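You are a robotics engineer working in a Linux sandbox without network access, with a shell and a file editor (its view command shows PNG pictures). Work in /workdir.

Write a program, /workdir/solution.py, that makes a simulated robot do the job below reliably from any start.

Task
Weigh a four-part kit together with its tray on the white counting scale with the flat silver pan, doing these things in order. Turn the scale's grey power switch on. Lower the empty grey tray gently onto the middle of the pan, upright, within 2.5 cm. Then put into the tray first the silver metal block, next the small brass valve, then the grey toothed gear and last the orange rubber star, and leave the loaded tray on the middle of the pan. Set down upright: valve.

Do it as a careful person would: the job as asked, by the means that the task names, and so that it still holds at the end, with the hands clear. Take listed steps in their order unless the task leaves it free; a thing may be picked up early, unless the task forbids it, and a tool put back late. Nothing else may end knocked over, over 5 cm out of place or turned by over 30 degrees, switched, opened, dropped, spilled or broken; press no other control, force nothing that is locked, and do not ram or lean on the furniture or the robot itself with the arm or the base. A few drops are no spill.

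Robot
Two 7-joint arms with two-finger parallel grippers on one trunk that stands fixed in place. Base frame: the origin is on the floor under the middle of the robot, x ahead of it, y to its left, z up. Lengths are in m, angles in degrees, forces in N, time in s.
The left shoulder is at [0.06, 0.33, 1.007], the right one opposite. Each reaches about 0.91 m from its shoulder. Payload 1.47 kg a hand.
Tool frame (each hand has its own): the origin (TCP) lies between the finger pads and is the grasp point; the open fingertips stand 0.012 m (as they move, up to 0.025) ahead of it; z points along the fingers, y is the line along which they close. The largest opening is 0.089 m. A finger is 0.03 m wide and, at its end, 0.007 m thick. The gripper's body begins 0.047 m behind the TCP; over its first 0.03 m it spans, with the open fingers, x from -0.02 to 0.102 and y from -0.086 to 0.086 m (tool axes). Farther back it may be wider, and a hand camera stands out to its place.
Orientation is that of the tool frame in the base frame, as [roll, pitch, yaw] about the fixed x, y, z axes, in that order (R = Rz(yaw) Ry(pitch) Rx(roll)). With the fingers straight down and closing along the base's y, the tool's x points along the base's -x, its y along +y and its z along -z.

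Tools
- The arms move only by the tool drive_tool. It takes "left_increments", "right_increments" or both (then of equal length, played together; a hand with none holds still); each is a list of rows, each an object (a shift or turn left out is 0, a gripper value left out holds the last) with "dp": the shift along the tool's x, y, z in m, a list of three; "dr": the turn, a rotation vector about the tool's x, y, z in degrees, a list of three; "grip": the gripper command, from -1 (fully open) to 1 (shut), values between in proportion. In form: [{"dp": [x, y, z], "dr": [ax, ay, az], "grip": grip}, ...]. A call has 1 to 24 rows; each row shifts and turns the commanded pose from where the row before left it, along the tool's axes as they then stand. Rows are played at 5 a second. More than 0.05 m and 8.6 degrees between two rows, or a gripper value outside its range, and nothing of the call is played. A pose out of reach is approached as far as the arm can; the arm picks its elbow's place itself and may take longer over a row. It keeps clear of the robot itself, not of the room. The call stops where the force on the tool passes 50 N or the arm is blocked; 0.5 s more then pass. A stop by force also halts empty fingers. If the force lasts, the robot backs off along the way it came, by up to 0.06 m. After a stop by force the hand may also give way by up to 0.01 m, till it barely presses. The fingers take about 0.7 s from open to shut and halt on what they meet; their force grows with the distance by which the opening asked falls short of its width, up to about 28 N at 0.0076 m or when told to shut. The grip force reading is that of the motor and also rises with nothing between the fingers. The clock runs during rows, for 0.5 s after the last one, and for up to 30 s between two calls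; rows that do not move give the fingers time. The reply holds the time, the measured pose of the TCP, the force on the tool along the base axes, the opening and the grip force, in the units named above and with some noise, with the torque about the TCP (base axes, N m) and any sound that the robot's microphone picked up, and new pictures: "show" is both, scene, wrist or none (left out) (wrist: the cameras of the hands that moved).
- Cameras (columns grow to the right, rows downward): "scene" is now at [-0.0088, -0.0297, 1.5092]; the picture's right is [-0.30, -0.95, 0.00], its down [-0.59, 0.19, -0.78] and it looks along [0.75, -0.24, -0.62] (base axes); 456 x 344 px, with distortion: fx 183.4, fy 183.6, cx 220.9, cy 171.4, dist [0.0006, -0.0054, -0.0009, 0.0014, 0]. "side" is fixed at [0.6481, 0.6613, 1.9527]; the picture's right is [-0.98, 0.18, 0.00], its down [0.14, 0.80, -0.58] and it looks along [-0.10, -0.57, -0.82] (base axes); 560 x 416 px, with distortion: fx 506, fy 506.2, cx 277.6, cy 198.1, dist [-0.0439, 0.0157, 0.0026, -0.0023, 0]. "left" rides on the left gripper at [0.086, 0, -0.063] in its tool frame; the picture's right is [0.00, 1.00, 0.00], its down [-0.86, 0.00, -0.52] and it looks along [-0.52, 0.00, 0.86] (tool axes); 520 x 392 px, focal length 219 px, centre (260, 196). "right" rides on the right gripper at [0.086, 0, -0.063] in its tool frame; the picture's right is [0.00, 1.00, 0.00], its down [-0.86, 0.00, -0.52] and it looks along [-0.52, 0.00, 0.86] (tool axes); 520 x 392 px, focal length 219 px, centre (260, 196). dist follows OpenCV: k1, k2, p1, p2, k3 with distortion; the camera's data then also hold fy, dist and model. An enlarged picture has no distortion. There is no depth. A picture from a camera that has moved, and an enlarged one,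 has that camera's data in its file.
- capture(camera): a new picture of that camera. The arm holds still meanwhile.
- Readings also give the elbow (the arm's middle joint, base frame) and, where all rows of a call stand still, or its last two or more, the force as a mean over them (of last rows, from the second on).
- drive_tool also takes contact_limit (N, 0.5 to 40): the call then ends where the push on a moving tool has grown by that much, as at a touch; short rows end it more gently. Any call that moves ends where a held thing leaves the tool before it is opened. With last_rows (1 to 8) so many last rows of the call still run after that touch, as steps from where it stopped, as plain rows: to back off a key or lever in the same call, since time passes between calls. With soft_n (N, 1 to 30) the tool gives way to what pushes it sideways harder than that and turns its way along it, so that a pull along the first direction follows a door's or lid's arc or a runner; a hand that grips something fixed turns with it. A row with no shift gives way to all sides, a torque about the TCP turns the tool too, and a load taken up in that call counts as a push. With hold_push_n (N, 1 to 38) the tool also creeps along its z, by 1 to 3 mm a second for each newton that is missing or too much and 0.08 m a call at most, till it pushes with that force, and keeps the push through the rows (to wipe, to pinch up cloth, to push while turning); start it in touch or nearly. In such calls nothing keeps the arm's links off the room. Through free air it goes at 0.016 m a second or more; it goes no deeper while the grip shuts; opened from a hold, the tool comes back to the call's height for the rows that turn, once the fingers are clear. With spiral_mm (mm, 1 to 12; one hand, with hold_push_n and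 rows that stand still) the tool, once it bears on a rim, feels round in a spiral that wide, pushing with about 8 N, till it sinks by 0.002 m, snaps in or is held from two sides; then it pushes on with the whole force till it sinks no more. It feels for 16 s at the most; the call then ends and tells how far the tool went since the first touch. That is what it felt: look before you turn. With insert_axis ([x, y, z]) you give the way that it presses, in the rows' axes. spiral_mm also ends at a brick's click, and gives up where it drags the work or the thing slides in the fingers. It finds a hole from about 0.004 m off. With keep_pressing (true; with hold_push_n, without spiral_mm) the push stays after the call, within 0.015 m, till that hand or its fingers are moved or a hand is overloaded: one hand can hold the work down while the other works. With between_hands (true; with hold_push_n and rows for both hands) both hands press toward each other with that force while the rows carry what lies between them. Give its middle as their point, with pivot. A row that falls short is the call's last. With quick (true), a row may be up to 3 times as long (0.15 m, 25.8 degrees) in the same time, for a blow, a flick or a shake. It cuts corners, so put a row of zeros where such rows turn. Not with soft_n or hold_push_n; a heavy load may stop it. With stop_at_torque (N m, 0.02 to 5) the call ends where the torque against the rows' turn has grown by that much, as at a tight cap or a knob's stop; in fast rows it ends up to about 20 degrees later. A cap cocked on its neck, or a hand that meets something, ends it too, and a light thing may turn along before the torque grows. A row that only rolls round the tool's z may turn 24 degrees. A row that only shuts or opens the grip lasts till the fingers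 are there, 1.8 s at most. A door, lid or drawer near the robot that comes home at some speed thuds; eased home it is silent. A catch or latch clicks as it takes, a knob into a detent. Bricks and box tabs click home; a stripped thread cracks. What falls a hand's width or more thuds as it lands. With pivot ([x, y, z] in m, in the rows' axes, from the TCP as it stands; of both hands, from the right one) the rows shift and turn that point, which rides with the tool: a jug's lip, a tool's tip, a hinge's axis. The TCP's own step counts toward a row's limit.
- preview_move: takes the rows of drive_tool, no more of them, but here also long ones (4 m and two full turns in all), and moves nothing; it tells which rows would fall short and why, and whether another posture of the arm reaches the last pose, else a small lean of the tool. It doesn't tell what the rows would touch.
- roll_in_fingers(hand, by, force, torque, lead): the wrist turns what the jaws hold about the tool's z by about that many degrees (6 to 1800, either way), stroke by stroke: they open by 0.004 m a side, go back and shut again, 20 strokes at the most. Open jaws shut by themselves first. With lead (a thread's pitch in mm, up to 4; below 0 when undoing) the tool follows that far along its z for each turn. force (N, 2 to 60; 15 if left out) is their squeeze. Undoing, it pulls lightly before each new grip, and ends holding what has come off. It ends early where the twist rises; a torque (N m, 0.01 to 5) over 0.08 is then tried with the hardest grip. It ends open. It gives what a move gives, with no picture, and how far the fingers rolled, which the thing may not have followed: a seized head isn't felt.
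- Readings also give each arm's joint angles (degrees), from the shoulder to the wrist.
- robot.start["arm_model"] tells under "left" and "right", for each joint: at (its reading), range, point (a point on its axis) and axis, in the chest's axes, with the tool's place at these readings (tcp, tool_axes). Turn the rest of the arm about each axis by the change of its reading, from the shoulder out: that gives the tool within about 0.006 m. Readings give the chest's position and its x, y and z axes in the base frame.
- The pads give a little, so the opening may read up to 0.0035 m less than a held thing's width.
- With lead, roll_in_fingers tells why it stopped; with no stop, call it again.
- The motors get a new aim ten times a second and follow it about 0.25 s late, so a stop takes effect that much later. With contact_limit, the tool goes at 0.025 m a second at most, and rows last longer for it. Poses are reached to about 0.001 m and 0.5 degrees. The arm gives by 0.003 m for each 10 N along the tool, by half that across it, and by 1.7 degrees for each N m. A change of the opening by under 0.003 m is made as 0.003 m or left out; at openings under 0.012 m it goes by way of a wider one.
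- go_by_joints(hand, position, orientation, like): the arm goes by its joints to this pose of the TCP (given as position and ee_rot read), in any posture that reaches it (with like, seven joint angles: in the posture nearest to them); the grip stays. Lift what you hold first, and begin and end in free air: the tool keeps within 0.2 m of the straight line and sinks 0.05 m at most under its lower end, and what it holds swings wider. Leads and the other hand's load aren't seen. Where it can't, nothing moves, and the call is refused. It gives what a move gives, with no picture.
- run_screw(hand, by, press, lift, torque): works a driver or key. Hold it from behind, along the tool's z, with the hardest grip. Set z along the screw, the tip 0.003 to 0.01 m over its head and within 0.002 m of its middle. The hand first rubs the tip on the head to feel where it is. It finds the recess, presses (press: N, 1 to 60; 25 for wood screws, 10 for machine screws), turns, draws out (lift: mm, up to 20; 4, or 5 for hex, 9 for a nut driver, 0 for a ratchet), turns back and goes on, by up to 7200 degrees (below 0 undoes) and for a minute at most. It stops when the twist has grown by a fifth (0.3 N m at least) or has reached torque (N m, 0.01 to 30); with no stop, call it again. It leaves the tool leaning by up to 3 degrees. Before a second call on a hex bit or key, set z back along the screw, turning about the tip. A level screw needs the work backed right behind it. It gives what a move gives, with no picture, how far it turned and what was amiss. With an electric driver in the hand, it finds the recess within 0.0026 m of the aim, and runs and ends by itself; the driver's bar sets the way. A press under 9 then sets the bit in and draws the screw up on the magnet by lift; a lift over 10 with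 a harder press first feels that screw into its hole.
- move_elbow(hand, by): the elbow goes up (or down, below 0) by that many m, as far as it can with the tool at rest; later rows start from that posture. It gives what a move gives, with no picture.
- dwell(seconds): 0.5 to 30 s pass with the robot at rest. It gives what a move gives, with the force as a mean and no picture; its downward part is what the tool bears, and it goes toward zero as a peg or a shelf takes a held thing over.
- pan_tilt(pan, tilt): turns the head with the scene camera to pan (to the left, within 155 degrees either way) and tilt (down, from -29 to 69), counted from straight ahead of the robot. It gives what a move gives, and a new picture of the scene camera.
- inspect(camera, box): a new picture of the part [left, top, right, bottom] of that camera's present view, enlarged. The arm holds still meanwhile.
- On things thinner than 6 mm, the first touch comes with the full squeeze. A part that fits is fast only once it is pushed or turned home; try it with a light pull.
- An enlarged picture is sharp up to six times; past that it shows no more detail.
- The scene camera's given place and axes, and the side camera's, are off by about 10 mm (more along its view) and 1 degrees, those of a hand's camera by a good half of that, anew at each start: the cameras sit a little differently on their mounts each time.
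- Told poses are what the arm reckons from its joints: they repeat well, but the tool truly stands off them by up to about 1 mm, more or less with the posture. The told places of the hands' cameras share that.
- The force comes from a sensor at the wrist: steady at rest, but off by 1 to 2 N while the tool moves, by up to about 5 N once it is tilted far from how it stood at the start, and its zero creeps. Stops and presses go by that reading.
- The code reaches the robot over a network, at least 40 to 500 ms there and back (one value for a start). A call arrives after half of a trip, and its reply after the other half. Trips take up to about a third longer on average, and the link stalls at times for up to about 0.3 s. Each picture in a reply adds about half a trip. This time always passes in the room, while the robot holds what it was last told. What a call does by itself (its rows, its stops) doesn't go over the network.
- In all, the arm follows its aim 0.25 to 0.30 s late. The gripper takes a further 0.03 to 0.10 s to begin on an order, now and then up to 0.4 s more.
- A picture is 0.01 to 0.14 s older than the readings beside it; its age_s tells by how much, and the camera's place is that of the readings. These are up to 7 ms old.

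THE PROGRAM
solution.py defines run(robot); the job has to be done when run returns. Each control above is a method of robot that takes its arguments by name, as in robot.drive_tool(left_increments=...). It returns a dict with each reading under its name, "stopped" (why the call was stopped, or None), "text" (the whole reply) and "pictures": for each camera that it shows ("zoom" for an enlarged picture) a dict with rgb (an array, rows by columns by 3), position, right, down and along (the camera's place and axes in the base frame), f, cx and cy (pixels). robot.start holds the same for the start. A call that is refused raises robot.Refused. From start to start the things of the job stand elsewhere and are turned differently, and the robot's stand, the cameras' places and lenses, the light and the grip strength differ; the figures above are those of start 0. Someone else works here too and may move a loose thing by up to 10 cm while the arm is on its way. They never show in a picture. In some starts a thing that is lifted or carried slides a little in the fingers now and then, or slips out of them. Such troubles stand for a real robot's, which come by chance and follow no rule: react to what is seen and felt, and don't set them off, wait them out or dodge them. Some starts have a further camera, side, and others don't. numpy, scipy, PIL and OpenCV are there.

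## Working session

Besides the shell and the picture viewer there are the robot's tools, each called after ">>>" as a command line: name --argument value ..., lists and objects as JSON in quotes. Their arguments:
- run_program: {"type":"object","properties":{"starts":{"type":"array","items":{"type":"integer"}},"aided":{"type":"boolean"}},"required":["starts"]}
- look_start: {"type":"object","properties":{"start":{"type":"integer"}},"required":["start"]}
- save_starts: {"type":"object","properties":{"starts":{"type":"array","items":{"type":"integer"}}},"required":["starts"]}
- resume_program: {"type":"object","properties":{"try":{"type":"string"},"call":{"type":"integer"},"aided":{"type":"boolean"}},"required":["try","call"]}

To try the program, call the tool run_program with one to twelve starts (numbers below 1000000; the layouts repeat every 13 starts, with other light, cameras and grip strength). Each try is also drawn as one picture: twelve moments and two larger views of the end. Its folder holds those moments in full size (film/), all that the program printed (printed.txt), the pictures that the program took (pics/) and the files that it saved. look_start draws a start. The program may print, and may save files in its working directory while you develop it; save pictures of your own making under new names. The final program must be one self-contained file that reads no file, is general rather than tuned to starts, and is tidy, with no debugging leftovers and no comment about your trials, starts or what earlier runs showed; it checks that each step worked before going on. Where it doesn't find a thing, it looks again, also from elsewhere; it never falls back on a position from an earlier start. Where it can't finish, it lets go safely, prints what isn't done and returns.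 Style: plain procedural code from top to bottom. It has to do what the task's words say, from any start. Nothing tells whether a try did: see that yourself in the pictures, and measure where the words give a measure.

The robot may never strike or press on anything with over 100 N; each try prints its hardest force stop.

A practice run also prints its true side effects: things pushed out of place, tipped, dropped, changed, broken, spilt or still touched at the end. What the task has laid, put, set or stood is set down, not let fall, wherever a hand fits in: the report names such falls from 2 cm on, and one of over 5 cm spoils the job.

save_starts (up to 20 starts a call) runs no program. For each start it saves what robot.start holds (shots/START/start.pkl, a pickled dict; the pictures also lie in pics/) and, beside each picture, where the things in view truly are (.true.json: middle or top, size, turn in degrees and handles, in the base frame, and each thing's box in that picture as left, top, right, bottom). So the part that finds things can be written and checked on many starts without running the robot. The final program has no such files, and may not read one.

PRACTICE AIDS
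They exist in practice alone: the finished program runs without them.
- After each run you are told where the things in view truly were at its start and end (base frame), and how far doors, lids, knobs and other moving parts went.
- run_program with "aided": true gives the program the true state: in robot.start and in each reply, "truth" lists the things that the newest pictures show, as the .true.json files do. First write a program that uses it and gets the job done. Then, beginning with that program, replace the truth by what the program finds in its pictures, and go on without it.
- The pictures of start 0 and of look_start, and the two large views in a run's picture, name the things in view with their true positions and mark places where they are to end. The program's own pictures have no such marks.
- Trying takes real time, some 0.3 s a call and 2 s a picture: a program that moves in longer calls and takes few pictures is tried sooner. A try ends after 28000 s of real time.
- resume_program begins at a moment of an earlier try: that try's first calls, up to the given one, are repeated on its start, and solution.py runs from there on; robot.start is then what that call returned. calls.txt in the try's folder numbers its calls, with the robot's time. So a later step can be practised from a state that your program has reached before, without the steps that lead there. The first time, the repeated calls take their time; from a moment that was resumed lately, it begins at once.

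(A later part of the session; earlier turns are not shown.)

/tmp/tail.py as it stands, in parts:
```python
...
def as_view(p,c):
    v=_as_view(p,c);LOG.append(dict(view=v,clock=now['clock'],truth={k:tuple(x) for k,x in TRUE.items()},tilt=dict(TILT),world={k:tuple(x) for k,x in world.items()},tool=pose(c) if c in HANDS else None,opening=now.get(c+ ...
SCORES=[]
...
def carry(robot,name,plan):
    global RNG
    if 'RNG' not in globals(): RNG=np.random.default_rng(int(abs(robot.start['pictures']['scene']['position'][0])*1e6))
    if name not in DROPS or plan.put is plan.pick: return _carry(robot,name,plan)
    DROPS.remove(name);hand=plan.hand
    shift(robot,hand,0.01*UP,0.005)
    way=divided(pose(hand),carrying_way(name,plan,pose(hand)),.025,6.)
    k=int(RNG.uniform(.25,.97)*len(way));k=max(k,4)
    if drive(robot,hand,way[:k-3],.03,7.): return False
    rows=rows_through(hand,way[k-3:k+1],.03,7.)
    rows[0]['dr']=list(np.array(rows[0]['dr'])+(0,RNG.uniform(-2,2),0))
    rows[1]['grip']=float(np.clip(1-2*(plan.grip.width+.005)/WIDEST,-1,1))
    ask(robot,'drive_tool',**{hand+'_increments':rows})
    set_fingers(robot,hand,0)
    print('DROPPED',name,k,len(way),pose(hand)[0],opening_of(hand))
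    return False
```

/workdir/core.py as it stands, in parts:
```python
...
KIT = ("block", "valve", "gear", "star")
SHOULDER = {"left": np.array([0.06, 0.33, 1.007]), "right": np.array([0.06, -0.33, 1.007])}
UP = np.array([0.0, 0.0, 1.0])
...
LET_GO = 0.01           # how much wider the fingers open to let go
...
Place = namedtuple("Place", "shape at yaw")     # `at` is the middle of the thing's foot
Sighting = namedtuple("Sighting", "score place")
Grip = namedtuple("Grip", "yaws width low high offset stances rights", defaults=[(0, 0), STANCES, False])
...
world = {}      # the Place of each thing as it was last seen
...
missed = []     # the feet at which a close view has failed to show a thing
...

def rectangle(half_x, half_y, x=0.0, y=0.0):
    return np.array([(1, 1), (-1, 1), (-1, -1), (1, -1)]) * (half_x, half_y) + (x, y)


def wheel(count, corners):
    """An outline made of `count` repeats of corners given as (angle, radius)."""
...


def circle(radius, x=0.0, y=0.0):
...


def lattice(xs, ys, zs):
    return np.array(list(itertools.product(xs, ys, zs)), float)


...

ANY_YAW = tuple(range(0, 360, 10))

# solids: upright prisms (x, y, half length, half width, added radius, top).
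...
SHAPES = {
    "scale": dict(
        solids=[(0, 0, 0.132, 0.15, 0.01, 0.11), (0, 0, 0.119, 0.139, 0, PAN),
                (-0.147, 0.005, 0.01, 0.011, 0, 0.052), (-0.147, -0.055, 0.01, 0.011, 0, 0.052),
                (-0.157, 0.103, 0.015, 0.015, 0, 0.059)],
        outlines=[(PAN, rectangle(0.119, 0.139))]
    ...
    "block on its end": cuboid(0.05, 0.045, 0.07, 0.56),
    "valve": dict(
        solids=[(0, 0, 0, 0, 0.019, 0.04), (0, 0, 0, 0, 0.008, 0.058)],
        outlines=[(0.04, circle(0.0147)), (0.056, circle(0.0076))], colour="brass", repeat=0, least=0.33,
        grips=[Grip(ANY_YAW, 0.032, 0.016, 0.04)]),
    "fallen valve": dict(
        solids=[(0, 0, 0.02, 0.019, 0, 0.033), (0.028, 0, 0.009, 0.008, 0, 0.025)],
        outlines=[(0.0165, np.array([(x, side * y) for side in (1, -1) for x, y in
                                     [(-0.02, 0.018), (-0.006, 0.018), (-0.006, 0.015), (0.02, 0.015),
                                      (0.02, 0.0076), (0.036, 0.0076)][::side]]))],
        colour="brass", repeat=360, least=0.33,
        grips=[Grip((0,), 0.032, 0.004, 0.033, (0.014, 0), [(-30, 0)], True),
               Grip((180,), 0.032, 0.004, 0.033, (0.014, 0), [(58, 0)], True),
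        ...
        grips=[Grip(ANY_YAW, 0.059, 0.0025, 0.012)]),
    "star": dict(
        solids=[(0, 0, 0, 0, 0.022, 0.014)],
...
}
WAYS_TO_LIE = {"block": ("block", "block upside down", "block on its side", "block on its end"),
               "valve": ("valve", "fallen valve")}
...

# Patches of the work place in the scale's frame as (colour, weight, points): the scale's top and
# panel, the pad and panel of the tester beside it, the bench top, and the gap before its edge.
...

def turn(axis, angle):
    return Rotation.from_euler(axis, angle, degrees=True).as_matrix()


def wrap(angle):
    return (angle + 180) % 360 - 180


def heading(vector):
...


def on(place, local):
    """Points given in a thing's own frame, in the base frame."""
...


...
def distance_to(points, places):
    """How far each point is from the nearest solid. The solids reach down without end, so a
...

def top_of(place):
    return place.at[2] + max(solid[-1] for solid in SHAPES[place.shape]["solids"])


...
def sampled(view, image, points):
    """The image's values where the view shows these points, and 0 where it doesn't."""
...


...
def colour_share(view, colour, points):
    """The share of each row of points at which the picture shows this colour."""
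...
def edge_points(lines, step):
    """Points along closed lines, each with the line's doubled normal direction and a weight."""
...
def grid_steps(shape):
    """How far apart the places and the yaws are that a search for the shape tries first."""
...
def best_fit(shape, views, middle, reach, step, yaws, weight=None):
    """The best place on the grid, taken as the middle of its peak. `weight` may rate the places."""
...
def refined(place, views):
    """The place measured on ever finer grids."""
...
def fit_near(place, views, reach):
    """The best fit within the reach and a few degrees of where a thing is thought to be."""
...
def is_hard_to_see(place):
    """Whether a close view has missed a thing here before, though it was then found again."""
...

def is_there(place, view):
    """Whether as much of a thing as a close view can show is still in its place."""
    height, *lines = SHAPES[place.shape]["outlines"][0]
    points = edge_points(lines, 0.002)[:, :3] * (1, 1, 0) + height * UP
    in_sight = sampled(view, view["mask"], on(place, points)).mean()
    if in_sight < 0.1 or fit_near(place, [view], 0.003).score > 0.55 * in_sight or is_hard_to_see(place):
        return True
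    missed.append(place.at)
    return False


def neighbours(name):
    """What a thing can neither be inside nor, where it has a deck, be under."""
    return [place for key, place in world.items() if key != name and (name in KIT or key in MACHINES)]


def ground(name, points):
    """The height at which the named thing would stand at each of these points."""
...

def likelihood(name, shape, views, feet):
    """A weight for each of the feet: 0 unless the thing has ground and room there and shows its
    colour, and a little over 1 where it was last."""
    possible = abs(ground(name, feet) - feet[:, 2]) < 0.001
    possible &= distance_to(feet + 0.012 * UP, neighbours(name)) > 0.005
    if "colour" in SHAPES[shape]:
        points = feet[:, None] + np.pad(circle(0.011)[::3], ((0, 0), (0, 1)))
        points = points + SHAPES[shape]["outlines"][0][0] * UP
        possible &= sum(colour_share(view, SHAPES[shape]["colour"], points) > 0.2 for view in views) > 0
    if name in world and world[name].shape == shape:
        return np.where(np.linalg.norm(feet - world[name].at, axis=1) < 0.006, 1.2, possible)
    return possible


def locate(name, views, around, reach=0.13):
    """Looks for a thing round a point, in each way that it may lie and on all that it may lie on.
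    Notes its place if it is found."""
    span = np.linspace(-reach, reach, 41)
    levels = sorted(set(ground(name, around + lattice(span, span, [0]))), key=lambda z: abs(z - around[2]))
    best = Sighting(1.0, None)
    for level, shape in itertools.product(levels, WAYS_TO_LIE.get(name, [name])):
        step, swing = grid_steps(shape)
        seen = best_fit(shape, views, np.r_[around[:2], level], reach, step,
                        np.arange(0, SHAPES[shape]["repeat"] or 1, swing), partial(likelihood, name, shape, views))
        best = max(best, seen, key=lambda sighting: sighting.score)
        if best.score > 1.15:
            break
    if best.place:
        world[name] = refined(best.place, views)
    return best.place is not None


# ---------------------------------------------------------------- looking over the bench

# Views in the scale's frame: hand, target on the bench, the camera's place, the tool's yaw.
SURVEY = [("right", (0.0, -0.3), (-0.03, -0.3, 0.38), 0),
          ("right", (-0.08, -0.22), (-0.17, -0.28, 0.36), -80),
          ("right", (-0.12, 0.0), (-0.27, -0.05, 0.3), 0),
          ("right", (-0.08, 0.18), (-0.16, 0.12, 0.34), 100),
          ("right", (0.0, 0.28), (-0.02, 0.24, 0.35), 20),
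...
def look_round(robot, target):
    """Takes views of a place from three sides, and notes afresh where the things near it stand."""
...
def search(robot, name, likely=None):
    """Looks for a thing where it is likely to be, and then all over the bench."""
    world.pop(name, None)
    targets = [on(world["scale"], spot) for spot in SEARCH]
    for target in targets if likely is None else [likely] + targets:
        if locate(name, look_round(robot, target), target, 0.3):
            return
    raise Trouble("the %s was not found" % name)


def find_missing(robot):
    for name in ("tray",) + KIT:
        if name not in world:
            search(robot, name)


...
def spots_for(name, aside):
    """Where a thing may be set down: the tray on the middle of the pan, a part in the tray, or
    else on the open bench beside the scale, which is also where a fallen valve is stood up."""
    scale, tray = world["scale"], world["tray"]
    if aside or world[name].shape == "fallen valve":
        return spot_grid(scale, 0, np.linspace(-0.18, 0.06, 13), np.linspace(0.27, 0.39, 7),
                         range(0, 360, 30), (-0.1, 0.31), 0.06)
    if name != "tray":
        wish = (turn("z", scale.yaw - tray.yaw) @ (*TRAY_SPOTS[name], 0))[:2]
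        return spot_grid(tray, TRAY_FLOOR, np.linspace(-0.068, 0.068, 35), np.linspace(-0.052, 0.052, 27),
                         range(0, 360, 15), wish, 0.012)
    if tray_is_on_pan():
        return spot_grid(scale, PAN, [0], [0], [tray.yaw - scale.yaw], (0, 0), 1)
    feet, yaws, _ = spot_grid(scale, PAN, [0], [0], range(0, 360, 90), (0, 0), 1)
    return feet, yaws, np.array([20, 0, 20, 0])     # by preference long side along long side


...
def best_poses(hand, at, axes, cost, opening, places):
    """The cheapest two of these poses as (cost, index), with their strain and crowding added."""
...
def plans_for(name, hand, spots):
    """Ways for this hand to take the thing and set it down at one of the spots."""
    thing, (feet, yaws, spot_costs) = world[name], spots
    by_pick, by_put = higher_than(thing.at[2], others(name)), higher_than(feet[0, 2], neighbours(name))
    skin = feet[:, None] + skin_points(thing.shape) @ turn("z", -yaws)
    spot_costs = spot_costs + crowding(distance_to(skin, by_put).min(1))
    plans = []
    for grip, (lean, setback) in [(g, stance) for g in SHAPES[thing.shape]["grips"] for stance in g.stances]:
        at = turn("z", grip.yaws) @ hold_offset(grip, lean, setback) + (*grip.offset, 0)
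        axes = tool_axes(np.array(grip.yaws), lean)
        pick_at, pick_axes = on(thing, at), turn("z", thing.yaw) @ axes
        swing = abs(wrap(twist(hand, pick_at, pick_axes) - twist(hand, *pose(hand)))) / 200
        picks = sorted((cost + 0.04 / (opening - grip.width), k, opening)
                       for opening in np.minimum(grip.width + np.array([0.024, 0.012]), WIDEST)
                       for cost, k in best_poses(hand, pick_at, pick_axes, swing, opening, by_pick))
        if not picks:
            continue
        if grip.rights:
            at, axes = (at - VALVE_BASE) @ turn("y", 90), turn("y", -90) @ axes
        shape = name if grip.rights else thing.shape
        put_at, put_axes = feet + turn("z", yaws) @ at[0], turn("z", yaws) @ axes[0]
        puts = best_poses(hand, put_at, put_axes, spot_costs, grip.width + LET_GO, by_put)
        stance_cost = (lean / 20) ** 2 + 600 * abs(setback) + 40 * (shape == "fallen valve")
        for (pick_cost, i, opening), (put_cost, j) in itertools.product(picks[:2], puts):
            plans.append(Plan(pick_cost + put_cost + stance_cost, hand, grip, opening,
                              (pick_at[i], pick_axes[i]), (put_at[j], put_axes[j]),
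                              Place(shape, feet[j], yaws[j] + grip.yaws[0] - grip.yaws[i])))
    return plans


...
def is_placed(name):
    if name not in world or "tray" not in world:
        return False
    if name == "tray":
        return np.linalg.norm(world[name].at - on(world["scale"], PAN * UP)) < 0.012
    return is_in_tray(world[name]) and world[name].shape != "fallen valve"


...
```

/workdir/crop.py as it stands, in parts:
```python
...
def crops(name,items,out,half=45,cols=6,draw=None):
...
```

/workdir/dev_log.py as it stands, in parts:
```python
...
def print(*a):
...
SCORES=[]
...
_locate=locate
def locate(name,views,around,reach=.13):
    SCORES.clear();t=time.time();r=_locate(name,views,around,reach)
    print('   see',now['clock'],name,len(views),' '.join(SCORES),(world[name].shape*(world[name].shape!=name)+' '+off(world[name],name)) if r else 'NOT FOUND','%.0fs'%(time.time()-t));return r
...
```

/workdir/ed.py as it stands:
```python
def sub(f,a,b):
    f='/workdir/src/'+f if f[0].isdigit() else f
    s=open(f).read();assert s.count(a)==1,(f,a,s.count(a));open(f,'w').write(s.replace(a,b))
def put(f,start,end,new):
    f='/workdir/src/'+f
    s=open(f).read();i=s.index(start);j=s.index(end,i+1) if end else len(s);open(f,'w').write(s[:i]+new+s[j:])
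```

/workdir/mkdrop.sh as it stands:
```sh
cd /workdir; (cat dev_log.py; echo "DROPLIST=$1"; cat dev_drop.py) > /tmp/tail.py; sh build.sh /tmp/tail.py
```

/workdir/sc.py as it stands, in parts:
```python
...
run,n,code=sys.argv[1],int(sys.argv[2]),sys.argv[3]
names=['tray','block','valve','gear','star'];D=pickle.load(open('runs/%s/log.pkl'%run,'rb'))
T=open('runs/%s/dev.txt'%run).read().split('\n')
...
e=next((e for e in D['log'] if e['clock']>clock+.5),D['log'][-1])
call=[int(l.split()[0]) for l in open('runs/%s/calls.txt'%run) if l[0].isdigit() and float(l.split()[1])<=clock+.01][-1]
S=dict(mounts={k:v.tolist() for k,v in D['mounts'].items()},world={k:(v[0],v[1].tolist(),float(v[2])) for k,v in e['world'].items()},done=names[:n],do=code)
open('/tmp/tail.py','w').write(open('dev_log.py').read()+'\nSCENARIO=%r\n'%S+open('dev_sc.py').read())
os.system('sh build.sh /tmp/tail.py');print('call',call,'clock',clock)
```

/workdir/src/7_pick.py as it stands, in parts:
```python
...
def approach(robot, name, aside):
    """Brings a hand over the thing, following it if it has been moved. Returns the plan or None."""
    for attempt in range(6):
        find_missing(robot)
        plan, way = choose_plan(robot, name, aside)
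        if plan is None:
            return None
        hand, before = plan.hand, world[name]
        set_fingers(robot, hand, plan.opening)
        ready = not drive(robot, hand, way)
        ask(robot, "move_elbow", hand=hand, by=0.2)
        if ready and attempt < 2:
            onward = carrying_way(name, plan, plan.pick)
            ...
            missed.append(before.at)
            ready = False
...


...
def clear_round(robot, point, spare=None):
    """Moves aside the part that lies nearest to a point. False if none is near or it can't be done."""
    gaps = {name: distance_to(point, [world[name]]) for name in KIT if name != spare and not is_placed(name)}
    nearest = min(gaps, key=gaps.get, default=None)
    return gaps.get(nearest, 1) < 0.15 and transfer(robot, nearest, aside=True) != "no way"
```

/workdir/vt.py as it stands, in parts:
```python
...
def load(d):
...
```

View /tmp/a.png

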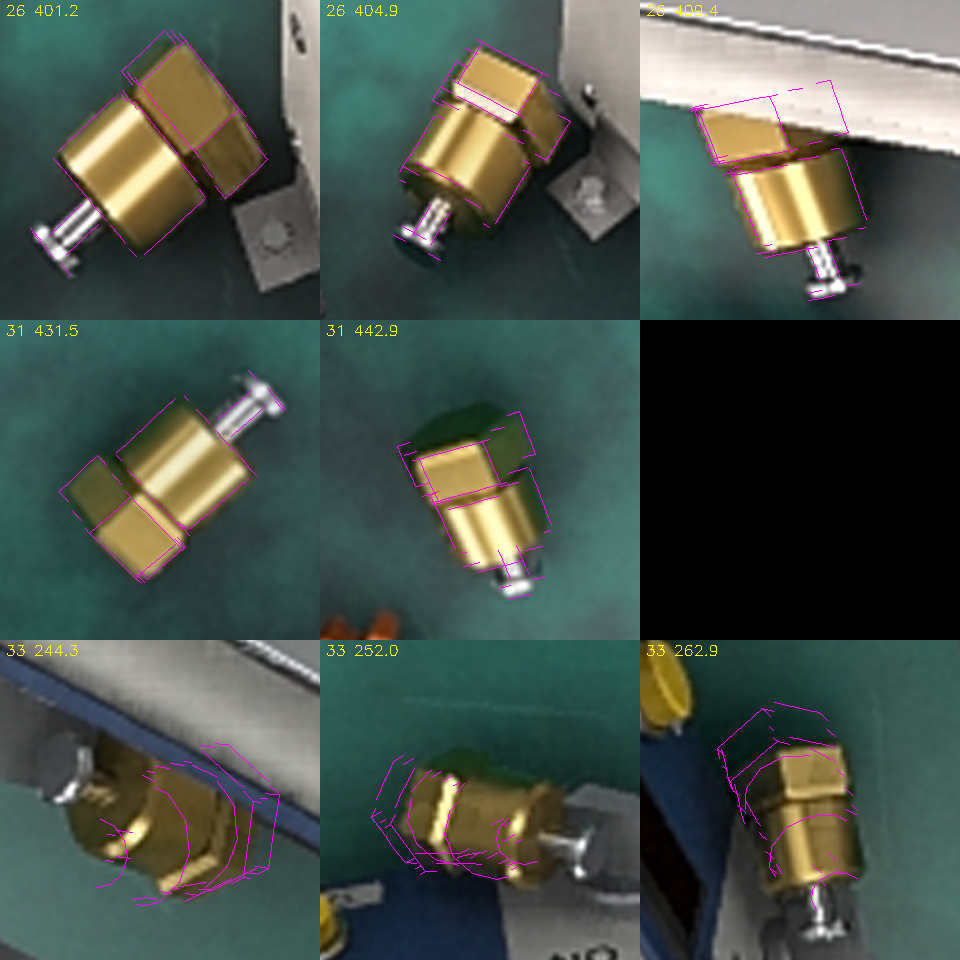

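```bash
cd /workdir; cp -r src src_019; python --version; python - <<'E'
from ed import *
# geometry helpers first
sub('1_shapes.py','''def turn(axis, angle):
    return Rotation.from_euler(axis, angle, degrees=True).as_matrix()


def wrap(angle):''','''def wrap(angle):''')
sub('1_shapes.py','''def rectangle(half_x''','''def turn(axis, angle):
    return Rotation.from_euler(axis, angle, degrees=True).as_matrix()


def rectangle(half_x''')
sub('1_shapes.py','''def lattice(''','''def raised(line, height):
    return np.column_stack([line, np.full(len(line), height)])


def lattice(''')
sub('1_shapes.py','''ANY_YAW = tuple(range(0, 360, 10))
''','''def tipped(name, spin, tilt, width, least, edges=None):
    """A part turned by `spin` about its own axis and then tipped toward x. Its edges are cut into
    nearly level pieces, and it is gripped across the way that it leans."""
    shape, tip = SHAPES[name], turn("y", tilt) @ turn("z", spin)
    bodies = []
    for x, y, half_x, half_y, radius, top in shape["solids"]:
        rim = circle(radius, x, y) if radius else rectangle(half_x, half_y, x, y)
        bodies.append(np.vstack([raised(rim, 0), raised(rim, top)]) @ tip.T)
    foot = np.r_[bodies[0].mean(0)[:2], bodies[0][:, 2].min()]
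    solids = [(*body.mean(0)[:2], *np.ptp(body, axis=0)[:2] / 2, 0, body[:, 2].max())
              for body in [body - foot for body in bodies]]
    height, *lines = shape["outlines"][0]
    pieces = []
    for edge in edges or [raised(np.vstack([line, line[0]]), height) for line in lines]:
        for start, end in zip(edge, edge[1:]):
            cuts = np.linspace(start, end, int(np.linalg.norm(end - start) / 0.004) + 2) @ tip.T - foot
            pieces += zip(cuts, cuts[1:])
    pieces = np.array(pieces)
    heights = pieces[..., 2].mean(1)
    bands = ((heights - heights.min()) / 0.006).astype(int)
    top = solids[0][-1]
    return dict(solids=solids, colour=shape.get("colour"), repeat=360, least=least, askew=True,
                outlines=[(heights[bands == k].mean(), *pieces[bands == k, :, :2]) for k in set(bands)],
                grips=[Grip((yaw,), width, max(0.003, top / 2 - 0.014), top) for yaw in (0, 180)])


ANY_YAW = tuple(range(0, 360, 10))
TEETH = wheel(18, [(-7, 0.0243), (-2.8, 0.0298), (2.8, 0.0298), (7, 0.0243)])
''')
put('1_shapes.py','''    "valve": dict(''','''    "star": dict(''','''    "valve": dict(
        solids=[(0, 0, 0, 0, 0.0165, 0.04), (0, 0, 0, 0, 0.019, 0.014), (0, 0, 0, 0, 0.008, 0.058)],
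        outlines=[(0.04, circle(0.0147)), (0.056, circle(0.0076))], colour="brass", repeat=0, least=0.33,
        grips=[Grip(ANY_YAW, 0.032, 0.016, 0.04)]),
    "gear": dict(
        solids=[(0, 0, 0, 0, 0.03, 0.018)], outlines=[(0.012, TEETH), (0.018, circle(0.0135))],
        repeat=20, least=0.21, grips=[Grip(ANY_YAW, 0.059, 0.0025, 0.012)]),
    "gear upside down": dict(
        solids=[(0, 0, 0, 0, 0.03, 0.018)], outlines=[(0.018, TEETH)],
        repeat=20, least=0.21, grips=[Grip(ANY_YAW, 0.059, 0.0025, 0.018)]),
''')
put('1_shapes.py','''WAYS_TO_LIE = ''','''# Patches of the work place''','''
# The edges that a tipped valve turns upward: of its six-sided foot, its body, its stem and its cap.
HALF_FOOT, HALF_RIM = wheel(6, [(90, 0.019)])[:4], circle(1.0)[6:19:2]
VALVE_EDGES = ([raised(HALF_FOOT, z) for z in (0, 0.014)]
               + [lattice([x], [y], [0, 0.014]) for x, y in HALF_FOOT]
               + [raised(r * HALF_RIM, z) for r, z in ((0.0152, 0.0175), (0.0147, 0.04), (0.0076, 0.0555))]
               + [lattice([0], [y], [0.018, 0.038]) for y in (-0.0158, 0.0158)]
               + [lattice([0], [y], [0.042, 0.053]) for y in (-0.003, 0.003)])
VALVE_BASE = np.array([-0.02, 0.0, 0.0165])     # the middle of a fallen valve's base
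SHAPES["fallen valve"] = tipped("valve", 0, 90, 0.032, 0.22, VALVE_EDGES)
SHAPES["fallen valve"]["grips"] += (
    [Grip((yaw,), 0.052, 0.004, 0.033, (0.008, 0)) for yaw in (90, 270)]
    + [Grip((0,), 0.032, 0.004, 0.033, (0.014, 0), [(-30, 0), (-22, 0)], rights=True),
       Grip((180,), 0.032, 0.004, 0.033, (0.014, 0), [(58, 0), (66, 0)], rights=True)])

# The ways in which a thing may lie flat, and those in which it may lean on something.
WAYS_TO_LIE = {"block": ("block", "block upside down", "block on its side", "block on its end"),
               "valve": ("valve", "fallen valve"), "gear": ("gear", "gear upside down")}
LEANING = {"block": [tipped("block", spin, tilt, width, 0.42) for tilt in (12, 24, 36)
                     for spin, width in ((0, 0.05), (90, 0.07), (180, 0.05), (270, 0.07))],
           "valve": [tipped("valve", 0, tilt, 0.032, 0.18, VALVE_EDGES) for tilt in (70, 50, 30)],
           "gear": [tipped("gear", 0, tilt, 0.059, 0.21) for tilt in (12, 22, 32, 42)],
           "star": [tipped("star", spin, tilt, 0.041, 0.28) for tilt in (15, 30, 45, 60) for spin in (0, 30)]}
WAYS_TO_LEAN = {name: ["leaning %s %d" % (name, k) for k in range(len(ways))] for name, ways in LEANING.items()}
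SHAPES.update(pair for name in KIT for pair in zip(WAYS_TO_LEAN[name], LEANING[name]))

''')
put('4_find.py','def is_there(','def neighbours(','''def is_there(place, view):
    """Whether as much of a thing as a close view can show is still in its place."""
    points = np.vstack([raised(edge_points(lines, 0.002)[:, :2], height)
                        for height, *lines in SHAPES[place.shape]["outlines"]])
    in_sight = sampled(view, view["mask"], on(place, points)).mean()
    if in_sight < 0.1 or fit_near(place, [view], 0.003).score > 0.55 * in_sight or is_hard_to_see(place):
        return True
    missed.append(place.at)
    return False


''')
put('4_find.py','def likelihood(',None,'''def likelihood(name, shape, views, feet):
    """A weight for each of the feet: 0 unless the thing has ground and room there and shows its
    colour, and a little over 1 where it was last."""
    colour, top = SHAPES[shape].get("colour"), SHAPES[shape]["solids"][0][-1]
    middle, face = (0.6 * top, 0.6 * top) if is_askew(shape) else (0.012, top)
    possible = abs(ground(name, feet) - feet[:, 2]) < 0.001
    possible &= distance_to(feet + middle * UP, neighbours(name)) > 0.005
    if colour:
        points = feet[:, None] + raised(circle(0.011)[::3], face)
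        possible &= sum(colour_share(view, colour, points) > 0.2 for view in views) > 0
    if name in world and world[name].shape == shape:
        return np.where(np.linalg.norm(feet - world[name].at, axis=1) < 0.006, 1.2, possible)
    return possible


def locate(name, views, around, reach=0.13, ways=None):
    """Looks for a thing round a point, in each way that it may lie and on all that it may lie on.
    Notes its place if it is found."""
    span = np.linspace(-reach, reach, 41)
    levels = sorted(set(ground(name, around + lattice(span, span, [0]))), key=lambda z: abs(z - around[2]))
    last = [world[name].shape] if name in world else []
    best = Sighting(1.0, None)
    for level in levels:
        for shape in dict.fromkeys(ways or [*last, *WAYS_TO_LIE.get(name, [name])]):
            step, swing = grid_steps(shape)
            seen = best_fit(shape, views, np.r_[around[:2], level], reach, step,
                            np.arange(0, SHAPES[shape]["repeat"] or 1, swing),
                            partial(likelihood, name, shape, views))
            best = max(best, seen, key=lambda sighting: sighting.score)
            if best.score > 1.15 and not ways:
                break
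        if best.score > 1.15:
            break
    if best.place:
        world[name] = refined(best.place, views)
    return best.place is not None


''')
sub('1_shapes.py','''def top_of(place):''','''def is_askew(shape):
    return SHAPES[shape].get("askew", False)


def top_of(place):''')
sub('5_look.py','''        if locate(name, look_round(robot, target), target, 0.3):
            return
''','''        views = look_round(robot, target)
        if locate(name, views, target, 0.3) or (name in KIT and locate(name, views, target, ways=WAYS_TO_LEAN[name])):
            return
''')
sub('5_look.py','''def find_missing(robot):
    for name in ("tray",) + KIT:''','''def find_missing(robot, names):
    for name in names:''')
sub('7_pick.py','find_missing(robot)','find_missing(robot, ("tray", name))')
sub('7_pick.py','''    gaps = {name: distance_to(point, [world[name]]) for name in KIT if name != spare and not is_placed(name)}
''','''    gaps = {name: distance_to(point, [place]) for name, place in world.items()
            if name in KIT and name != spare and not is_placed(name)}
''')
sub('8_job.py','''        find_missing(robot)
        if not turn''','''        find_missing(robot, ("tray",) + KIT)
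        if not turn''')
sub('8_job.py','''        find_missing(robot)
        due =''','''        find_missing(robot, ("tray", *set_down))
        due =''')
sub('8_job.py','''world[name].shape != "fallen valve"''','''not is_askew(world[name].shape)''')
sub('6_plan.py','''    else on the open bench beside the scale, which is also where a fallen valve is stood up."""''','''    else on the open bench beside the scale, which is also where a part that lies askew is put right."""''')
sub('6_plan.py','''world[name].shape == "fallen valve":''','''is_askew(world[name].shape):''')
sub('6_plan.py','''        puts = best_poses(hand, put_at, put_axes, spot_costs, grip.width + LET_GO, by_put)
        stance_cost = (lean / 20) ** 2 + 600 * abs(setback) + 40 * (shape == "fallen valve")
''','''        costs = spot_costs
        if shape == "fallen valve":     # it stays lying, so turn its stem to where it can be stood up from
            costs = costs + 40 + (wrap(yaws - heading(SHOULDER[hand] - feet)) / 40) ** 2
        puts = best_poses(hand, put_at, put_axes, costs, grip.width + LET_GO, by_put)
        stance_cost = (lean / 20) ** 2 + 600 * abs(setback)
''')
sub('dev_log.py','''def locate(name,views,around,reach=.13):
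    SCORES.clear();t=time.time();r=_locate(name,views,around,reach)''','''def locate(name,views,around,reach=.13,ways=None):
    SCORES.clear();t=time.time();r=_locate(name,views,around,reach,ways)''')
E
sh build.sh dev_log.py
cat > t11.py <<'E'
from crop import *
from core import *
import core
SC=[]
_bf=core.best_fit
def bf(shape,views,middle,reach,step,yaws,w=None):
    r=_bf(shape,views,middle,reach,step,yaws,w)
    if w: SC.append('%.2f'%r.score)
    return r
core.best_fit=bf
def test(r,t0,t1,name,lean,reach=.13,off=(0.02,-.02,0)):
    L=load(r);E=[e for e in L if t0-.5<e['clock']<t1+.5];V=[e['view'] for e in E];t=E[-1]['truth'][name]
    world.clear();world.update({k:Place(*v) for k,v in E[-1]['world'].items() if k!=name});SC.clear();a=time.time()
    ok=locate(name,V,np.r_[t.at[:2],.8]+off,reach,WAYS_TO_LEAN[name] if lean else None)
    print(r,name,len(V),' '.join(SC),ok and (world[name].shape,((world[name].at-t.at)*1000).round(),round(world[name].yaw),t.yaw,E[-1]['tilt'].get(name)),'%.0fs'%(time.time()-a),flush=True)
    if ok:
        p=world[name]
        def draw(im,v,e,f):
            for h,*ls in SHAPES[p.shape]['outlines']:
                for l in ls: cv2.polylines(im,[f(on(p,raised(l,h))).round().astype(np.int32)],1,(255,0,255),1)
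        crops(name,[(r,[e['clock'] for e in E])],'/tmp/c_%s_%d.png'%(r[-2:],t0),half=45,cols=3,draw=draw)
if __name__=='__main__':
    test('020_start26',401,410,'valve',0);test('020_start26',401,410,'valve',1)
    test('020_start31',425,444,'valve',0);test('020_start31',410,411,'valve',0)
    test('020_start33',244,263,'valve',0);test('020_start33',244,263,'valve',1)
    test('020_start37',579,597,'gear',0);test('020_start37',579,597,'gear',1);test('020_start37',609,626,'gear',1)
E
python t11.py
```

```text
Python 3.13.15
1358 solution.py
020_start26 valve 3 0.58 1.46 ('fallen valve', array([0., 0., 9.]), 111, 21.0, 91) 4s
020_start26 valve 3 1.31 1.12 1.16 ('leaning valve 0', array([-3.,  4.,  9.]), 116, 21.0, 91) 20s
020_start31 valve 3 0.55 1.19 ('fallen valve', array([-1., -0.,  9.]), 61, -28.0, 91) 4s
020_start31 valve 1 0.74 1.18 ('fallen valve', array([-0., -1.,  9.]), 61, -28.0, 91) 1s
020_start33 valve 3 0.63 0.80 0.47 0.80 False 7s
020_start33 valve 3 0.89 1.03 1.19 ('leaning valve 2', array([-2., -7.,  4.]), 111, 41.0, 48) 19s
020_start37 gear 3 0.46 0.71 0.44 0.27 0.44 0.27 False 1s
020_start37 gear 3 0.89 1.04 0.71 0.76 0.30 0.33 0.37 0.50 0.32 0.33 0.38 0.48 ('leaning gear 1', array([1., 3., 2.]), 116, 120.0, 160) 57s
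020_start37 gear 3 0.91 1.08 0.85 0.60 0.30 0.29 0.39 0.54 0.28 0.30 0.37 0.50 ('leaning gear 1', array([1., 1., 2.]), 138, 120.0, 160) 58s
```

```bash
cd /workdir; python - <<'E'
from ed import *
sub('1_shapes.py','tipped("gear", 0, tilt, 0.059, 0.21)','tipped("gear", 0, tilt, 0.059, 0.16)')
E
cat > sc2.py <<'E'
# sc2.py run clock n_done "code" [drops]: scenario from the first picture at/after clock; prints the call to resume from
import sys,pickle,os
run,clock,n,code=sys.argv[1],float(sys.argv[2]),int(sys.argv[3]),sys.argv[4]
names=['tray','block','valve','gear','star'];D=pickle.load(open('runs/%s/log.pkl'%run,'rb'))
e=next(e for e in D['log'] if e['clock']>=clock-.01)
call=[int(l.split()[0]) for l in open('runs/%s/calls.txt'%run) if l[0].isdigit() and float(l.split()[1])<=e['clock']+.01][-1]
S=dict(mounts={k:v.tolist() for k,v in D['mounts'].items()},world={k:(v[0],v[1].tolist(),float(v[2])) for k,v in e['world'].items()},done=names[:n],do=code)
drop='\nDROPLIST=%s\n'%sys.argv[5]+open('dev_drop.py').read().replace("robot.start['pictures']['scene']['position'][0]","now['clock']") if len(sys.argv)>5 else ''
open('/tmp/tail.py','w').write(open('dev_log.py').read()+drop+'\nSCENARIO=%r\n'%S+open('dev_sc.py').read())
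os.system('sh build.sh /tmp/tail.py');print('call',call,'clock',e['clock'],list(e['world']))
E
head -5 runs/020_start31/calls.txt; python sc2.py 020_start31 410 2 "pass"
```

```text
1 7.8 s drive_tool
2 11.9 s drive_tool
3 13.1 s move_elbow
4 13.5 s preview_move
5 18.7 s drive_tool
1377 solution.py
call 180 clock 410.4 ['scale', 'tester', 'tray', 'silencer', 'valve', 'gear', 'star', 'block']
```

>>> resume_program --try "020_start31" --call 180 --aided true

```text
start 31: the program ran to its end; ended at 964 s after 390 calls; force stops 0; side effects: plain block tipped; picture: runs/021_start31/film.png
truly, at the start (base frame, m): counting scale power switch middle [0.526, 0.053, 0.843], turned to 0.0 degrees (shut 0.0, open 90.0); counting tray middle [0.742, -0.388, 0.82], turned -90.0 degrees; scale pan top [0.68, -0.05, 0.926], turned -90.0 degrees; valve block middle [0.524, 0.148, 0.822], turned -127.0 degrees; counting tray top [0.742, -0.388, 0.804], turned -90.0 degrees; poppet valve middle [0.61, 0.165, 0.82], turned -53.0 degrees; hardened pump gear middle [0.465, 0.355, 0.809], turned -14.0 degrees; coupling spider middle [0.719, 0.21, 0.807], turned -109.0 degrees; counting scale sample button middle [0.529, -0.105, 0.84], slid to -0.0 (shut 0.0, open 0.004); counting scale tare button middle [0.529, -0.045, 0.84], slid to -0.0 (shut 0.0, open 0.004); poppet stem middle [0.61, 0.165, 0.854], slid to -0.0 (shut 0.0, open 0.008); scale pan middle [0.68, -0.05, 0.921], slid to -0.0 (shut 0.0, open 0.005)
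truly, at the end (base frame, m): counting scale power switch middle [0.526, 0.054, 0.843], turned to 90.0 degrees (shut 0.0, open 90.0); counting tray middle [0.681, -0.049, 0.945], turned 0.0 degrees; scale pan top [0.68, -0.05, 0.925], turned -90.0 degrees; valve block middle [0.708, -0.087, 0.954], turned 0.0 degrees; counting tray top [0.681, -0.049, 0.929], turned 0.0 degrees; poppet valve middle [0.721, -0.005, 0.949], turned -161.0 degrees; hardened pump gear middle [0.653, -0.016, 0.938], turned -40.0 degrees; coupling spider middle [0.645, -0.092, 0.936], turned -113.0 degrees; scale pan middle [0.68, -0.05, 0.92], slid to 0.0005 (shut 0.0, open 0.005); poppet stem middle [0.721, -0.005, 0.983], slid to -0.0 (shut 0.0, open 0.008); counting scale sample button middle [0.529, -0.105, 0.84], slid to -0.0 (shut 0.0, open 0.004); counting scale tare button middle [0.529, -0.045, 0.84], slid to -0.0 (shut 0.0, open 0.004)
truly, parts that move: counting scale power switch turns from 0 (shut) to 90 (open) degrees: 0 at the start, 0 to 90 on the way, 90 at the end; counting scale sample button slides from 0 (shut) to 4 (open) mm: -0 at the start, -0 to -0 on the way, -0 at the end; counting scale tare button slides from 0 (shut) to 4 (open) mm: -0 at the start, -0 to -0 on the way, -0 at the end; poppet stem slides from 0 (shut) to 8 (open) mm: -0 at the start, -0 to -0 on the way, -0 at the end; scale pan slides from 0 (shut) to 5 (open) mm: -0 at the start, -0 to 0.5 on the way, 0.5 at the end; length gauge power switch turns from 0 (shut) to 90 (open) degrees: 0 at the start, 0 to 0 on the way, 0 at the end; length gauge probe slides from 0 (shut) to 80 (open) mm: 0 at the start, 0 to 0 on the way, 0 at the end; coils drawer slides from 0 (shut) to 359 (open) mm: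 0 at the start, 0 to 0 on the way, 0 at the end
```

```bash
cd /workdir; grep -v -E "see [0-9.]+ tray|mounts" runs/021_start31/dev.txt| cut -c1-150
```

```text
410.4 valve left cost 4.6 open 0.056 lean 24 twist -30 12 [0.037 0.046 0.13 ] 4.0s
   see 415.9 valve 1 0.74 1.17 fallen valve -0,-1,9/89 TILT 91 1s
415.9 valve left cost 3.6 open 0.056 lean -22 twist 74 8 [-0.1   0.31  0.  ] 5.6s
   see 428.3 valve 1 0.80 0.78 0.00 0.00 NOT FOUND 1s
   see 464.4 star 3 2.36  -1,0,0/-0 0s
   see 464.4 valve 3 0.72 1.22 fallen valve -1,-0,9/89 TILT 91 13s
464.4 valve left cost 3.9 open 0.056 lean -22 twist 74 8 [-0.1   0.31  0.  ] 27.3s
   see 491.0 valve 1 0.98 0.82 0.00 0.00 NOT FOUND 1s
   near 498.6 fallen valve 0.39 1mm
   grip True 0.0315 28.4 put z 0.8373
   stop 518.1 l  the force on the tool changed  [0.5638, 0.2595, 0.8383] [1.2, 0.1, -0.2] 0.0313
   ARM 541.3 go_by_joints l [  67  -22  -68   58  126  -79 -154] [0.3555, 0.68, 1.3521]
   ARM 558.3 go_by_joints l [  66  -23  -66   59  125  -79 -153] [0.3555, 0.68, 1.3522]
   ARM 569.7 drive_tool l [ 115    0 -161   56  175  -69 -175] [0.3579, 0.6713, 1.3484]
   ARM 573.7 go_by_joints l [  65  -22  -68   58  128  -78 -154] [0.3551, 0.6798, 1.3523]
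   short l 6 (row 3: joint 6, 7 at its end (1 is at the shoulde
   short l 6 (row 3: joint 6, 7 at its end (1 is at the shoulde
   ARM 589.1 go_by_joints l [  65  -21  -69   58  129  -78 -155] [0.3552, 0.6796, 1.3516]
   see 589.1 valve 3 1.90  -0,-0,0/-0 0s
   short l 14 (row 10: joint 1 at its end (1 is at the shoulder)
   short l 14 (row 10: joint 1 at its end (1 is at the shoulder)
   short l 14 (row 11: joint 1 at its end (1 is at the shoulder)
   short l 14 (row 11: joint 1 at its end (1 is at the shoulder)
   ARM 593.0 go_by_joints l [  66  -23  -68   58  126  -79 -154] [0.3549, 0.6798, 1.3514]
593.0 valve right cost 4.7 open 0.056 lean 32 twist -5 -26 [0.041 0.046 0.13 ] 15.7s
   see 604.7 valve 1 1.89  -1,0,0/-0 0s
   near 611.3 valve 1.14 2mm
   grip True 0.0315 27.7 put z 0.9748
   near 620.6 tray 0.73 3mm
   stop 627.9 r  the force on the tool changed  [0.7149, -0.0043, 0.9746] [0.9, 0.4, 0.3] 0.0315
   ARM 638.2 go_by_joints l [  68  -24  -66   59  123  -80 -152] [0.355, 0.6799, 1.3515]
   ARM 643.9 go_by_joints l [  69  -25  -64   59  120  -82 -152] [0.3552, 0.6796, 1.3515]
   ARM 649.6 go_by_joints l [  70  -26  -63   59  118  -83 -151] [0.355, 0.6797, 1.3515]
   see 654.9 block 3 1.49 block on its side -2,0,0/-0 TILT 90 1s
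   see 654.9 valve 3 1.75  -0,-0,0/-0 0s
   short l 14 (row 11: joint 1, 6 at its end (1 is at the should
   short l 14 (row 11: joint 1, 6 at its end (1 is at the should
   short l 14 (row 11: joint 1, 6 at its end (1 is at the should
   short l 14 (row 11: joint 1, 6 at its end (1 is at the should
   short l 14 (row 11: joint 1, 6 at its end (1 is at the should
   short l 14 (row 11: joint 1, 6 at its end (1 is at the should
   short l 14 (row 11: joint 1, 6 at its end (1 is at the should
   short l 14 (row 11: joint 1, 6 at its end (1 is at the should
   short l 14 (row 11: joint 1 at its end (1 is at the shoulder)
   short l 14 (row 11: joint 1 at its end (1 is at the shoulder)
   short l 14 (row 11: joint 1 at its end (1 is at the shoulder)
   short l 14 (row 11: joint 1 at its end (1 is at the shoulder)
   ARM 669.5 go_by_joints l [  65  -21  -69   58  128  -78 -154] [0.3551, 0.6798, 1.3517]
   short l 14 (row 11: joint 1, 6 at its end (1 is at the should
   short l 14 (row 11: joint 1, 6 at its end (1 is at the should
   short l 14 (row 11: joint 1 at its end (1 is at the shoulder)
   short l 14 (row 11: joint 1, 6 at its end (1 is at the should
   short l 14 (row 11: joint 1, 6 at its end (1 is at the should
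   short l 14 (row 11: joint 1, 6 at its end (1 is at the should
   short l 14 (row 11: joint 1, 6 at its end (1 is at the should
   short l 14 (row 11: joint 1, 6 at its end (1 is at the should
   short l 14 (row 11: joint 1 at its end (1 is at the shoulder)
   short l 14 (row 12: the arm is stretched; short by 0.088 m an
   short l 14 (row 11: joint 1 at its end (1 is at the shoulder)
   short l 14 (row 12: the arm is stretched; short by 0.086 m an
   short l 14 (row 12: the arm is stretched; short by 0.045 m an
   short l 14 (row 12: the arm is stretched; short by 0.045 m an
   short l 14 (row 12: joint 1 at its end (1 is at the shoulder)
   short l 14 (row 12: joint 1 at its end (1 is at the shoulder)
   ARM 676.2 go_by_joints l [  67  -23  -67   58  125  -80 -153] [0.3552, 0.6793, 1.3516]
676.2 gear right cost 7.0 open 0.083 lean 32 twist 10 -43 [-0.027  0.034  0.13 ] 73.8s
   see 688.5 gear 1 2.44  -0,0,0/3 0s
   near 695.2 gear 1.27 0mm
   grip True 0.0584 27.9 put z 0.9583
   stop 704.1 r  the held thing left the tool; ['heard: thud'] [0.5773, 0.1329, 1.0268] [0.8, 0.2, -0.7] 0.0
the gear slipped out
   ARM 738.4 go_by_joints l [  65  -22  -69   58  128  -78 -155] [0.3554, 0.6791, 1.3522]
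   ARM 749.7 drive_tool l [ -14    0  -32   57  176  -69 -176] [0.3575, 0.6683, 1.3452]
   ARM 756.8 go_by_joints l [  65  -21  -69   58  129  -78 -155] [0.3552, 0.6794, 1.3518]
   short l 6 (row 3: joint 6, 7 at its end (1 is at the shoulde
   short l 6 (row 3: joint 6, 7 at its end (1 is at the shoulde
   ARM 772.0 go_by_joints l [  65  -21  -69   58  129  -78 -154] [0.355, 0.6796, 1.3514]
   see 772.0 gear 3 2.25  0,0,0/3 1s
   short l 14 (row 11: joint 1 at its end (1 is at the shoulder)
   short l 14 (row 11: joint 1 at its end (1 is at the shoulder)
   short l 14 (row 5: joint 6, 7 at its end (1 is at the shoulde
   short l 14 (row 5: joint 6, 7 at its end (1 is at the shoulde
   short l 14 (row 11: joint 1 at its end (1 is at the shoulder)
   short l 14 (row 11: joint 1 at its end (1 is at the shoulder)
   short l 14 (row 5: joint 6, 7 at its end (1 is at the shoulde
   short l 14 (row 5: joint 6, 7 at its end (1 is at the shoulde
   short l 14 (row 5: joint 1, 6 at its end (1 is at the shoulde
   short l 14 (row 4: joint 1, 6 at its end (1 is at the shoulde
   short l 14 (row 12: joint 1 at its end (1 is at the shoulder)
   short l 14 (row 10: joint 1, 6 at its end (1 is at the should
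   ARM 779.2 go_by_joints l [  67  -23  -67   58  125  -80 -153] [0.3554, 0.6791, 1.3519]
   short l 14 (row 11: joint 1 at its end (1 is at the shoulder)
   short l 14 (row 11: joint 1 at its end (1 is at the shoulder)
   short l 14 (row 5: joint 6, 7 at its end (1 is at the shoulde
   short l 14 (row 5: joint 6, 7 at its end (1 is at the shoulde
   short l 14 (row 11: joint 1 at its end (1 is at the shoulder)
   short l 14 (row 11: joint 1 at its end (1 is at the shoulder)
   short l 14 (row 5: joint 6, 7 at its end (1 is at the shoulde
   short l 14 (row 5: joint 6, 7 at its end (1 is at the shoulde
   short l 14 (row 5: joint 1, 6 at its end (1 is at the shoulde
   short l 14 (row 4: joint 1, 6 at its end (1 is at the shoulde
   short l 14 (row 12: joint 1 at its end (1 is at the shoulder)
   short l 14 (row 10: joint 1, 6 at its end (1 is at the should
   short l 14 (row 10: joint 1, 6 at its end (1 is at the should
   short l 14 (row 5: joint 6, 7 at its end (1 is at the shoulde
   short l 14 (row 4: joint 1, 3, 6 at its end (1 is at the shou
   short l 14 (row 4: joint 1, 3, 6 at its end (1 is at the shou
   short l 14 (row 5: joint 1, 6 at its end (1 is at the shoulde
   short l 14 (row 3: joint 6, 7 at its end (1 is at the shoulde
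   short l 14 (row 3: joint 6, 7 at its end (1 is at the shoulde
   short l 14 (row 4: joint 1, 6 at its end (1 is at the shoulde
   short l 14 (row 11: joint 1 at its end (1 is at the shoulder)
   short l 14 (row 4: joint 1, 3, 6 at its end (1 is at the shou
   short l 14 (row 11: joint 1 at its end (1 is at the shoulder)
   short l 14 (row 4: joint 1, 3, 6 at its end (1 is at the shou
   short l 14 (row 11: joint 1 at its end (1 is at the shoulder)
   short l 14 (row 5: joint 6, 7 at its end (1 is at the shoulde
   short l 14 (row 11: joint 1 at its end (1 is at the shoulder)
   short l 14 (row 11: joint 1 at its end (1 is at the shoulder)
   short l 14 (row 10: joint 1, 6 at its end (1 is at the should
   short l 14 (row 10: joint 1, 6 at its end (1 is at the should
   short l 14 (row 11: joint 1 at its end (1 is at the shoulder)
   short l 14 (row 11: joint 1 at its end (1 is at the shoulder)
   short l 14 (row 5: joint 5, 6 at its end (1 is at the shoulde
   ARM 791.8 go_by_joints l [  68  -24  -65   59  122  -81 -152] [0.355, 0.6796, 1.3519]
791.8 gear right cost 10.6 open 0.071 lean 16 twist -72 -43 [-0.027  0.034  0.13 ] 78.2s
   see 803.9 gear 1 2.15  -1,0,0/3 0s
   near 810.6 gear 1.14 0mm
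   grip True 0.058 28.1 put z 0.9568
   near 819.5 tray 1.10 3mm
   stop 826.4 r  the force on the tool changed  [0.6507, -0.016, 0.9604] [0.4, 0.3, -1.5] 0.0575
   stop 828.1 r  the force on the tool changed  [0.6508, -0.0159, 0.9604] [0.2, 0.1, -0.9] 0.0575
   ARM 838.3 go_by_joints l [  69  -26  -64   59  119  -82 -151] [0.355, 0.6799, 1.3522]
   ARM 844.9 go_by_joints l [  70  -27  -62   59  117  -83 -150] [0.3551, 0.6795, 1.3521]
   ARM 850.8 go_by_joints l [  66  -22  -68   58  126  -79 -154] [0.3549, 0.6799, 1.3522]
   see 856.1 block 3 1.43 block on its side -2,0,1/-0 TILT 90 1s
   see 856.1 valve 3 1.82  -1,-0,1/-0 0s
   see 856.1 gear 3 2.40  -1,-0,1/3 0s
   short l 14 (row 5: joint 1 at its end (1 is at the shoulder);
   short l 14 (row 5: joint 1, 6 at its end (1 is at the shoulde
   short l 14 (row 5: joint 1 at its end (1 is at the shoulder);
   short l 14 (row 5: joint 1, 6 at its end (1 is at the shoulde
   short l 14 (row 5: the arm is stretched; short by 0.022 m and
   short l 14 (row 5: the arm is stretched; short by 0.022 m and
   short l 14 (row 5: joint 1, 6 at its end (1 is at the shoulde
   short l 14 (row 5: the arm is stretched; short by 0.043 m and
   short l 14 (row 5: joint 1, 6 at its end (1 is at the shoulde
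   short l 14 (row 5: joint 1, 6 at its end (1 is at the shoulde
   short l 14 (row 5: the arm is stretched; short by 0.043 m and
   short l 14 (row 5: joint 1, 6 at its end (1 is at the shoulde
   ARM 870.3 go_by_joints l [  66  -22  -68   58  126  -79 -154] [0.3552, 0.6797, 1.3522]
   short l 14 (row 5: joint 1 at its end (1 is at the shoulder);
   short l 14 (row 5: joint 1, 6 at its end (1 is at the shoulde
   short l 14 (row 5: joint 1 at its end (1 is at the shoulder);
   short l 14 (row 5: joint 1, 6 at its end (1 is at the shoulde
   short l 14 (row 5: joint 1 at its end (1 is at the shoulder);
   short l 14 (row 5: joint 1 at its end (1 is at the shoulder);
   short l 14 (row 5: joint 1, 6 at its end (1 is at the shoulde
   short l 14 (row 5: the arm is stretched; short by 0.043 m and
   short l 14 (row 5: joint 1, 6 at its end (1 is at the shoulde
   short l 14 (row 5: joint 1, 6 at its end (1 is at the shoulde
   short l 14 (row 5: the arm is stretched; short by 0.043 m and
   short l 14 (row 5: joint 1, 6 at its end (1 is at the shoulde
   short l 14 (row 10: the arm is stretched; short by 0.007 m an
   short l 14 (row 10: the arm is stretched; short by 0.008 m an
   short l 14 (row 2: joint 6, 7 at its end (1 is at the shoulde
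   short l 14 (row 10: the arm is stretched; short by 0.039 m an
   short l 14 (row 10: the arm is stretched; short by 0.04 m and
   short l 14 (row 2: joint 6, 7 at its end (1 is at the shoulde
   short l 14 (row 2: joint 6, 7 at its end (1 is at the shoulde
   short l 14 (row 2: joint 6, 7 at its end (1 is at the shoulde
   short l 14 (row 5: joint 1 at its end (1 is at the shoulder);
   short l 14 (row 5: joint 7 at its end (1 is at the shoulder);
   short l 14 (row 5: joint 1 at its end (1 is at the shoulder);
   short l 14 (row 5: joint 7 at its end (1 is at the shoulder);
   short l 14 (row 5: joint 1, 6 at its end (1 is at the shoulde
   short l 14 (row 5: joint 6, 7 at its end (1 is at the shoulde
   short l 14 (row 11: the arm is stretched; short by 0.01 m and
   short l 14 (row 5: joint 1, 6 at its end (1 is at the shoulde
   short l 14 (row 5: joint 6, 7 at its end (1 is at the shoulde
   short l 14 (row 12: the arm is stretched; short by 0.069 m an
   short l 14 (row 2: joint 6, 7 at its end (1 is at the shoulde
   short l 14 (row 11: the arm is stretched; short by 0.03 m and
   short l 14 (row 2: joint 6, 7 at its end (1 is at the shoulde
   short l 14 (row 11: the arm is stretched; short by 0.019 m an
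   short l 14 (row 2: joint 6, 7 at its end (1 is at the shoulde
   short l 14 (row 2: joint 6, 7 at its end (1 is at the shoulde
   short l 14 (row 2: joint 6, 7 at its end (1 is at the shoulde
   short l 14 (row 2: joint 6, 7 at its end (1 is at the shoulde
   short l 14 (row 2: joint 6, 7 at its end (1 is at the shoulde
   short l 14 (row 2: joint 6, 7 at its end (1 is at the shoulde
   short l 14 (row 2: joint 6, 7 at its end (1 is at the shoulde
   short l 14 (row 8: the arm is stretched; short by 0.009 m and
   short l 14 (row 8: the arm is stretched; short by 0.009 m and
   short l 14 (row 5: joint 7 at its end (1 is at the shoulder);
   short l 14 (row 5: joint 7 at its end (1 is at the shoulder);
   short l 14 (row 2: joint 6, 7 at its end (1 is at the shoulde
   short l 14 (row 2: joint 6, 7 at its end (1 is at the shoulde
   short l 14 (row 2: joint 6, 7 at its end (1 is at the shoulde
   ARM 887.9 go_by_joints l [  68  -25  -65   59  121  -81 -152] [0.3549, 0.6796, 1.3521]
887.9 star right cost 30.7 open 0.065 lean 48 twist -30 -17 [-0.035 -0.042  0.13 ] 76.9s
   see 900.6 star 1 2.57  -0,0,0/-1 0s
   near 907.2 star 2.15 0mm
   grip True 0.0389 27.4 put z 0.9595
   near 918.8 tray 0.99 2mm
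   stop 925.9 r  the force on the tool changed  [0.6376, -0.0925, 0.9593] [1.6, 0.4, 1.1] 0.0389
   ARM 944.8 go_by_joints l [  70  -26  -63   59  119  -82 -151] [0.3552, 0.6796, 1.3522]
   ARM 953.1 go_by_joints l [  66  -22  -68   58  127  -79 -154] [0.355, 0.6798, 1.3522]
   ARM 958.9 go_by_joints l [  66  -22  -68   58  127  -79 -154] [0.3551, 0.6797, 1.3522]
   see 964.1 block 3 1.50 block on its side -2,0,1/-0 TILT 90 1s
   see 964.1 valve 3 1.70  -0,-0,1/-0 0s
   see 964.1 gear 3 2.44  -1,-0,1/3 0s
   see 964.1 star 3 2.31  -1,-0,1/-0 0s
Done
```

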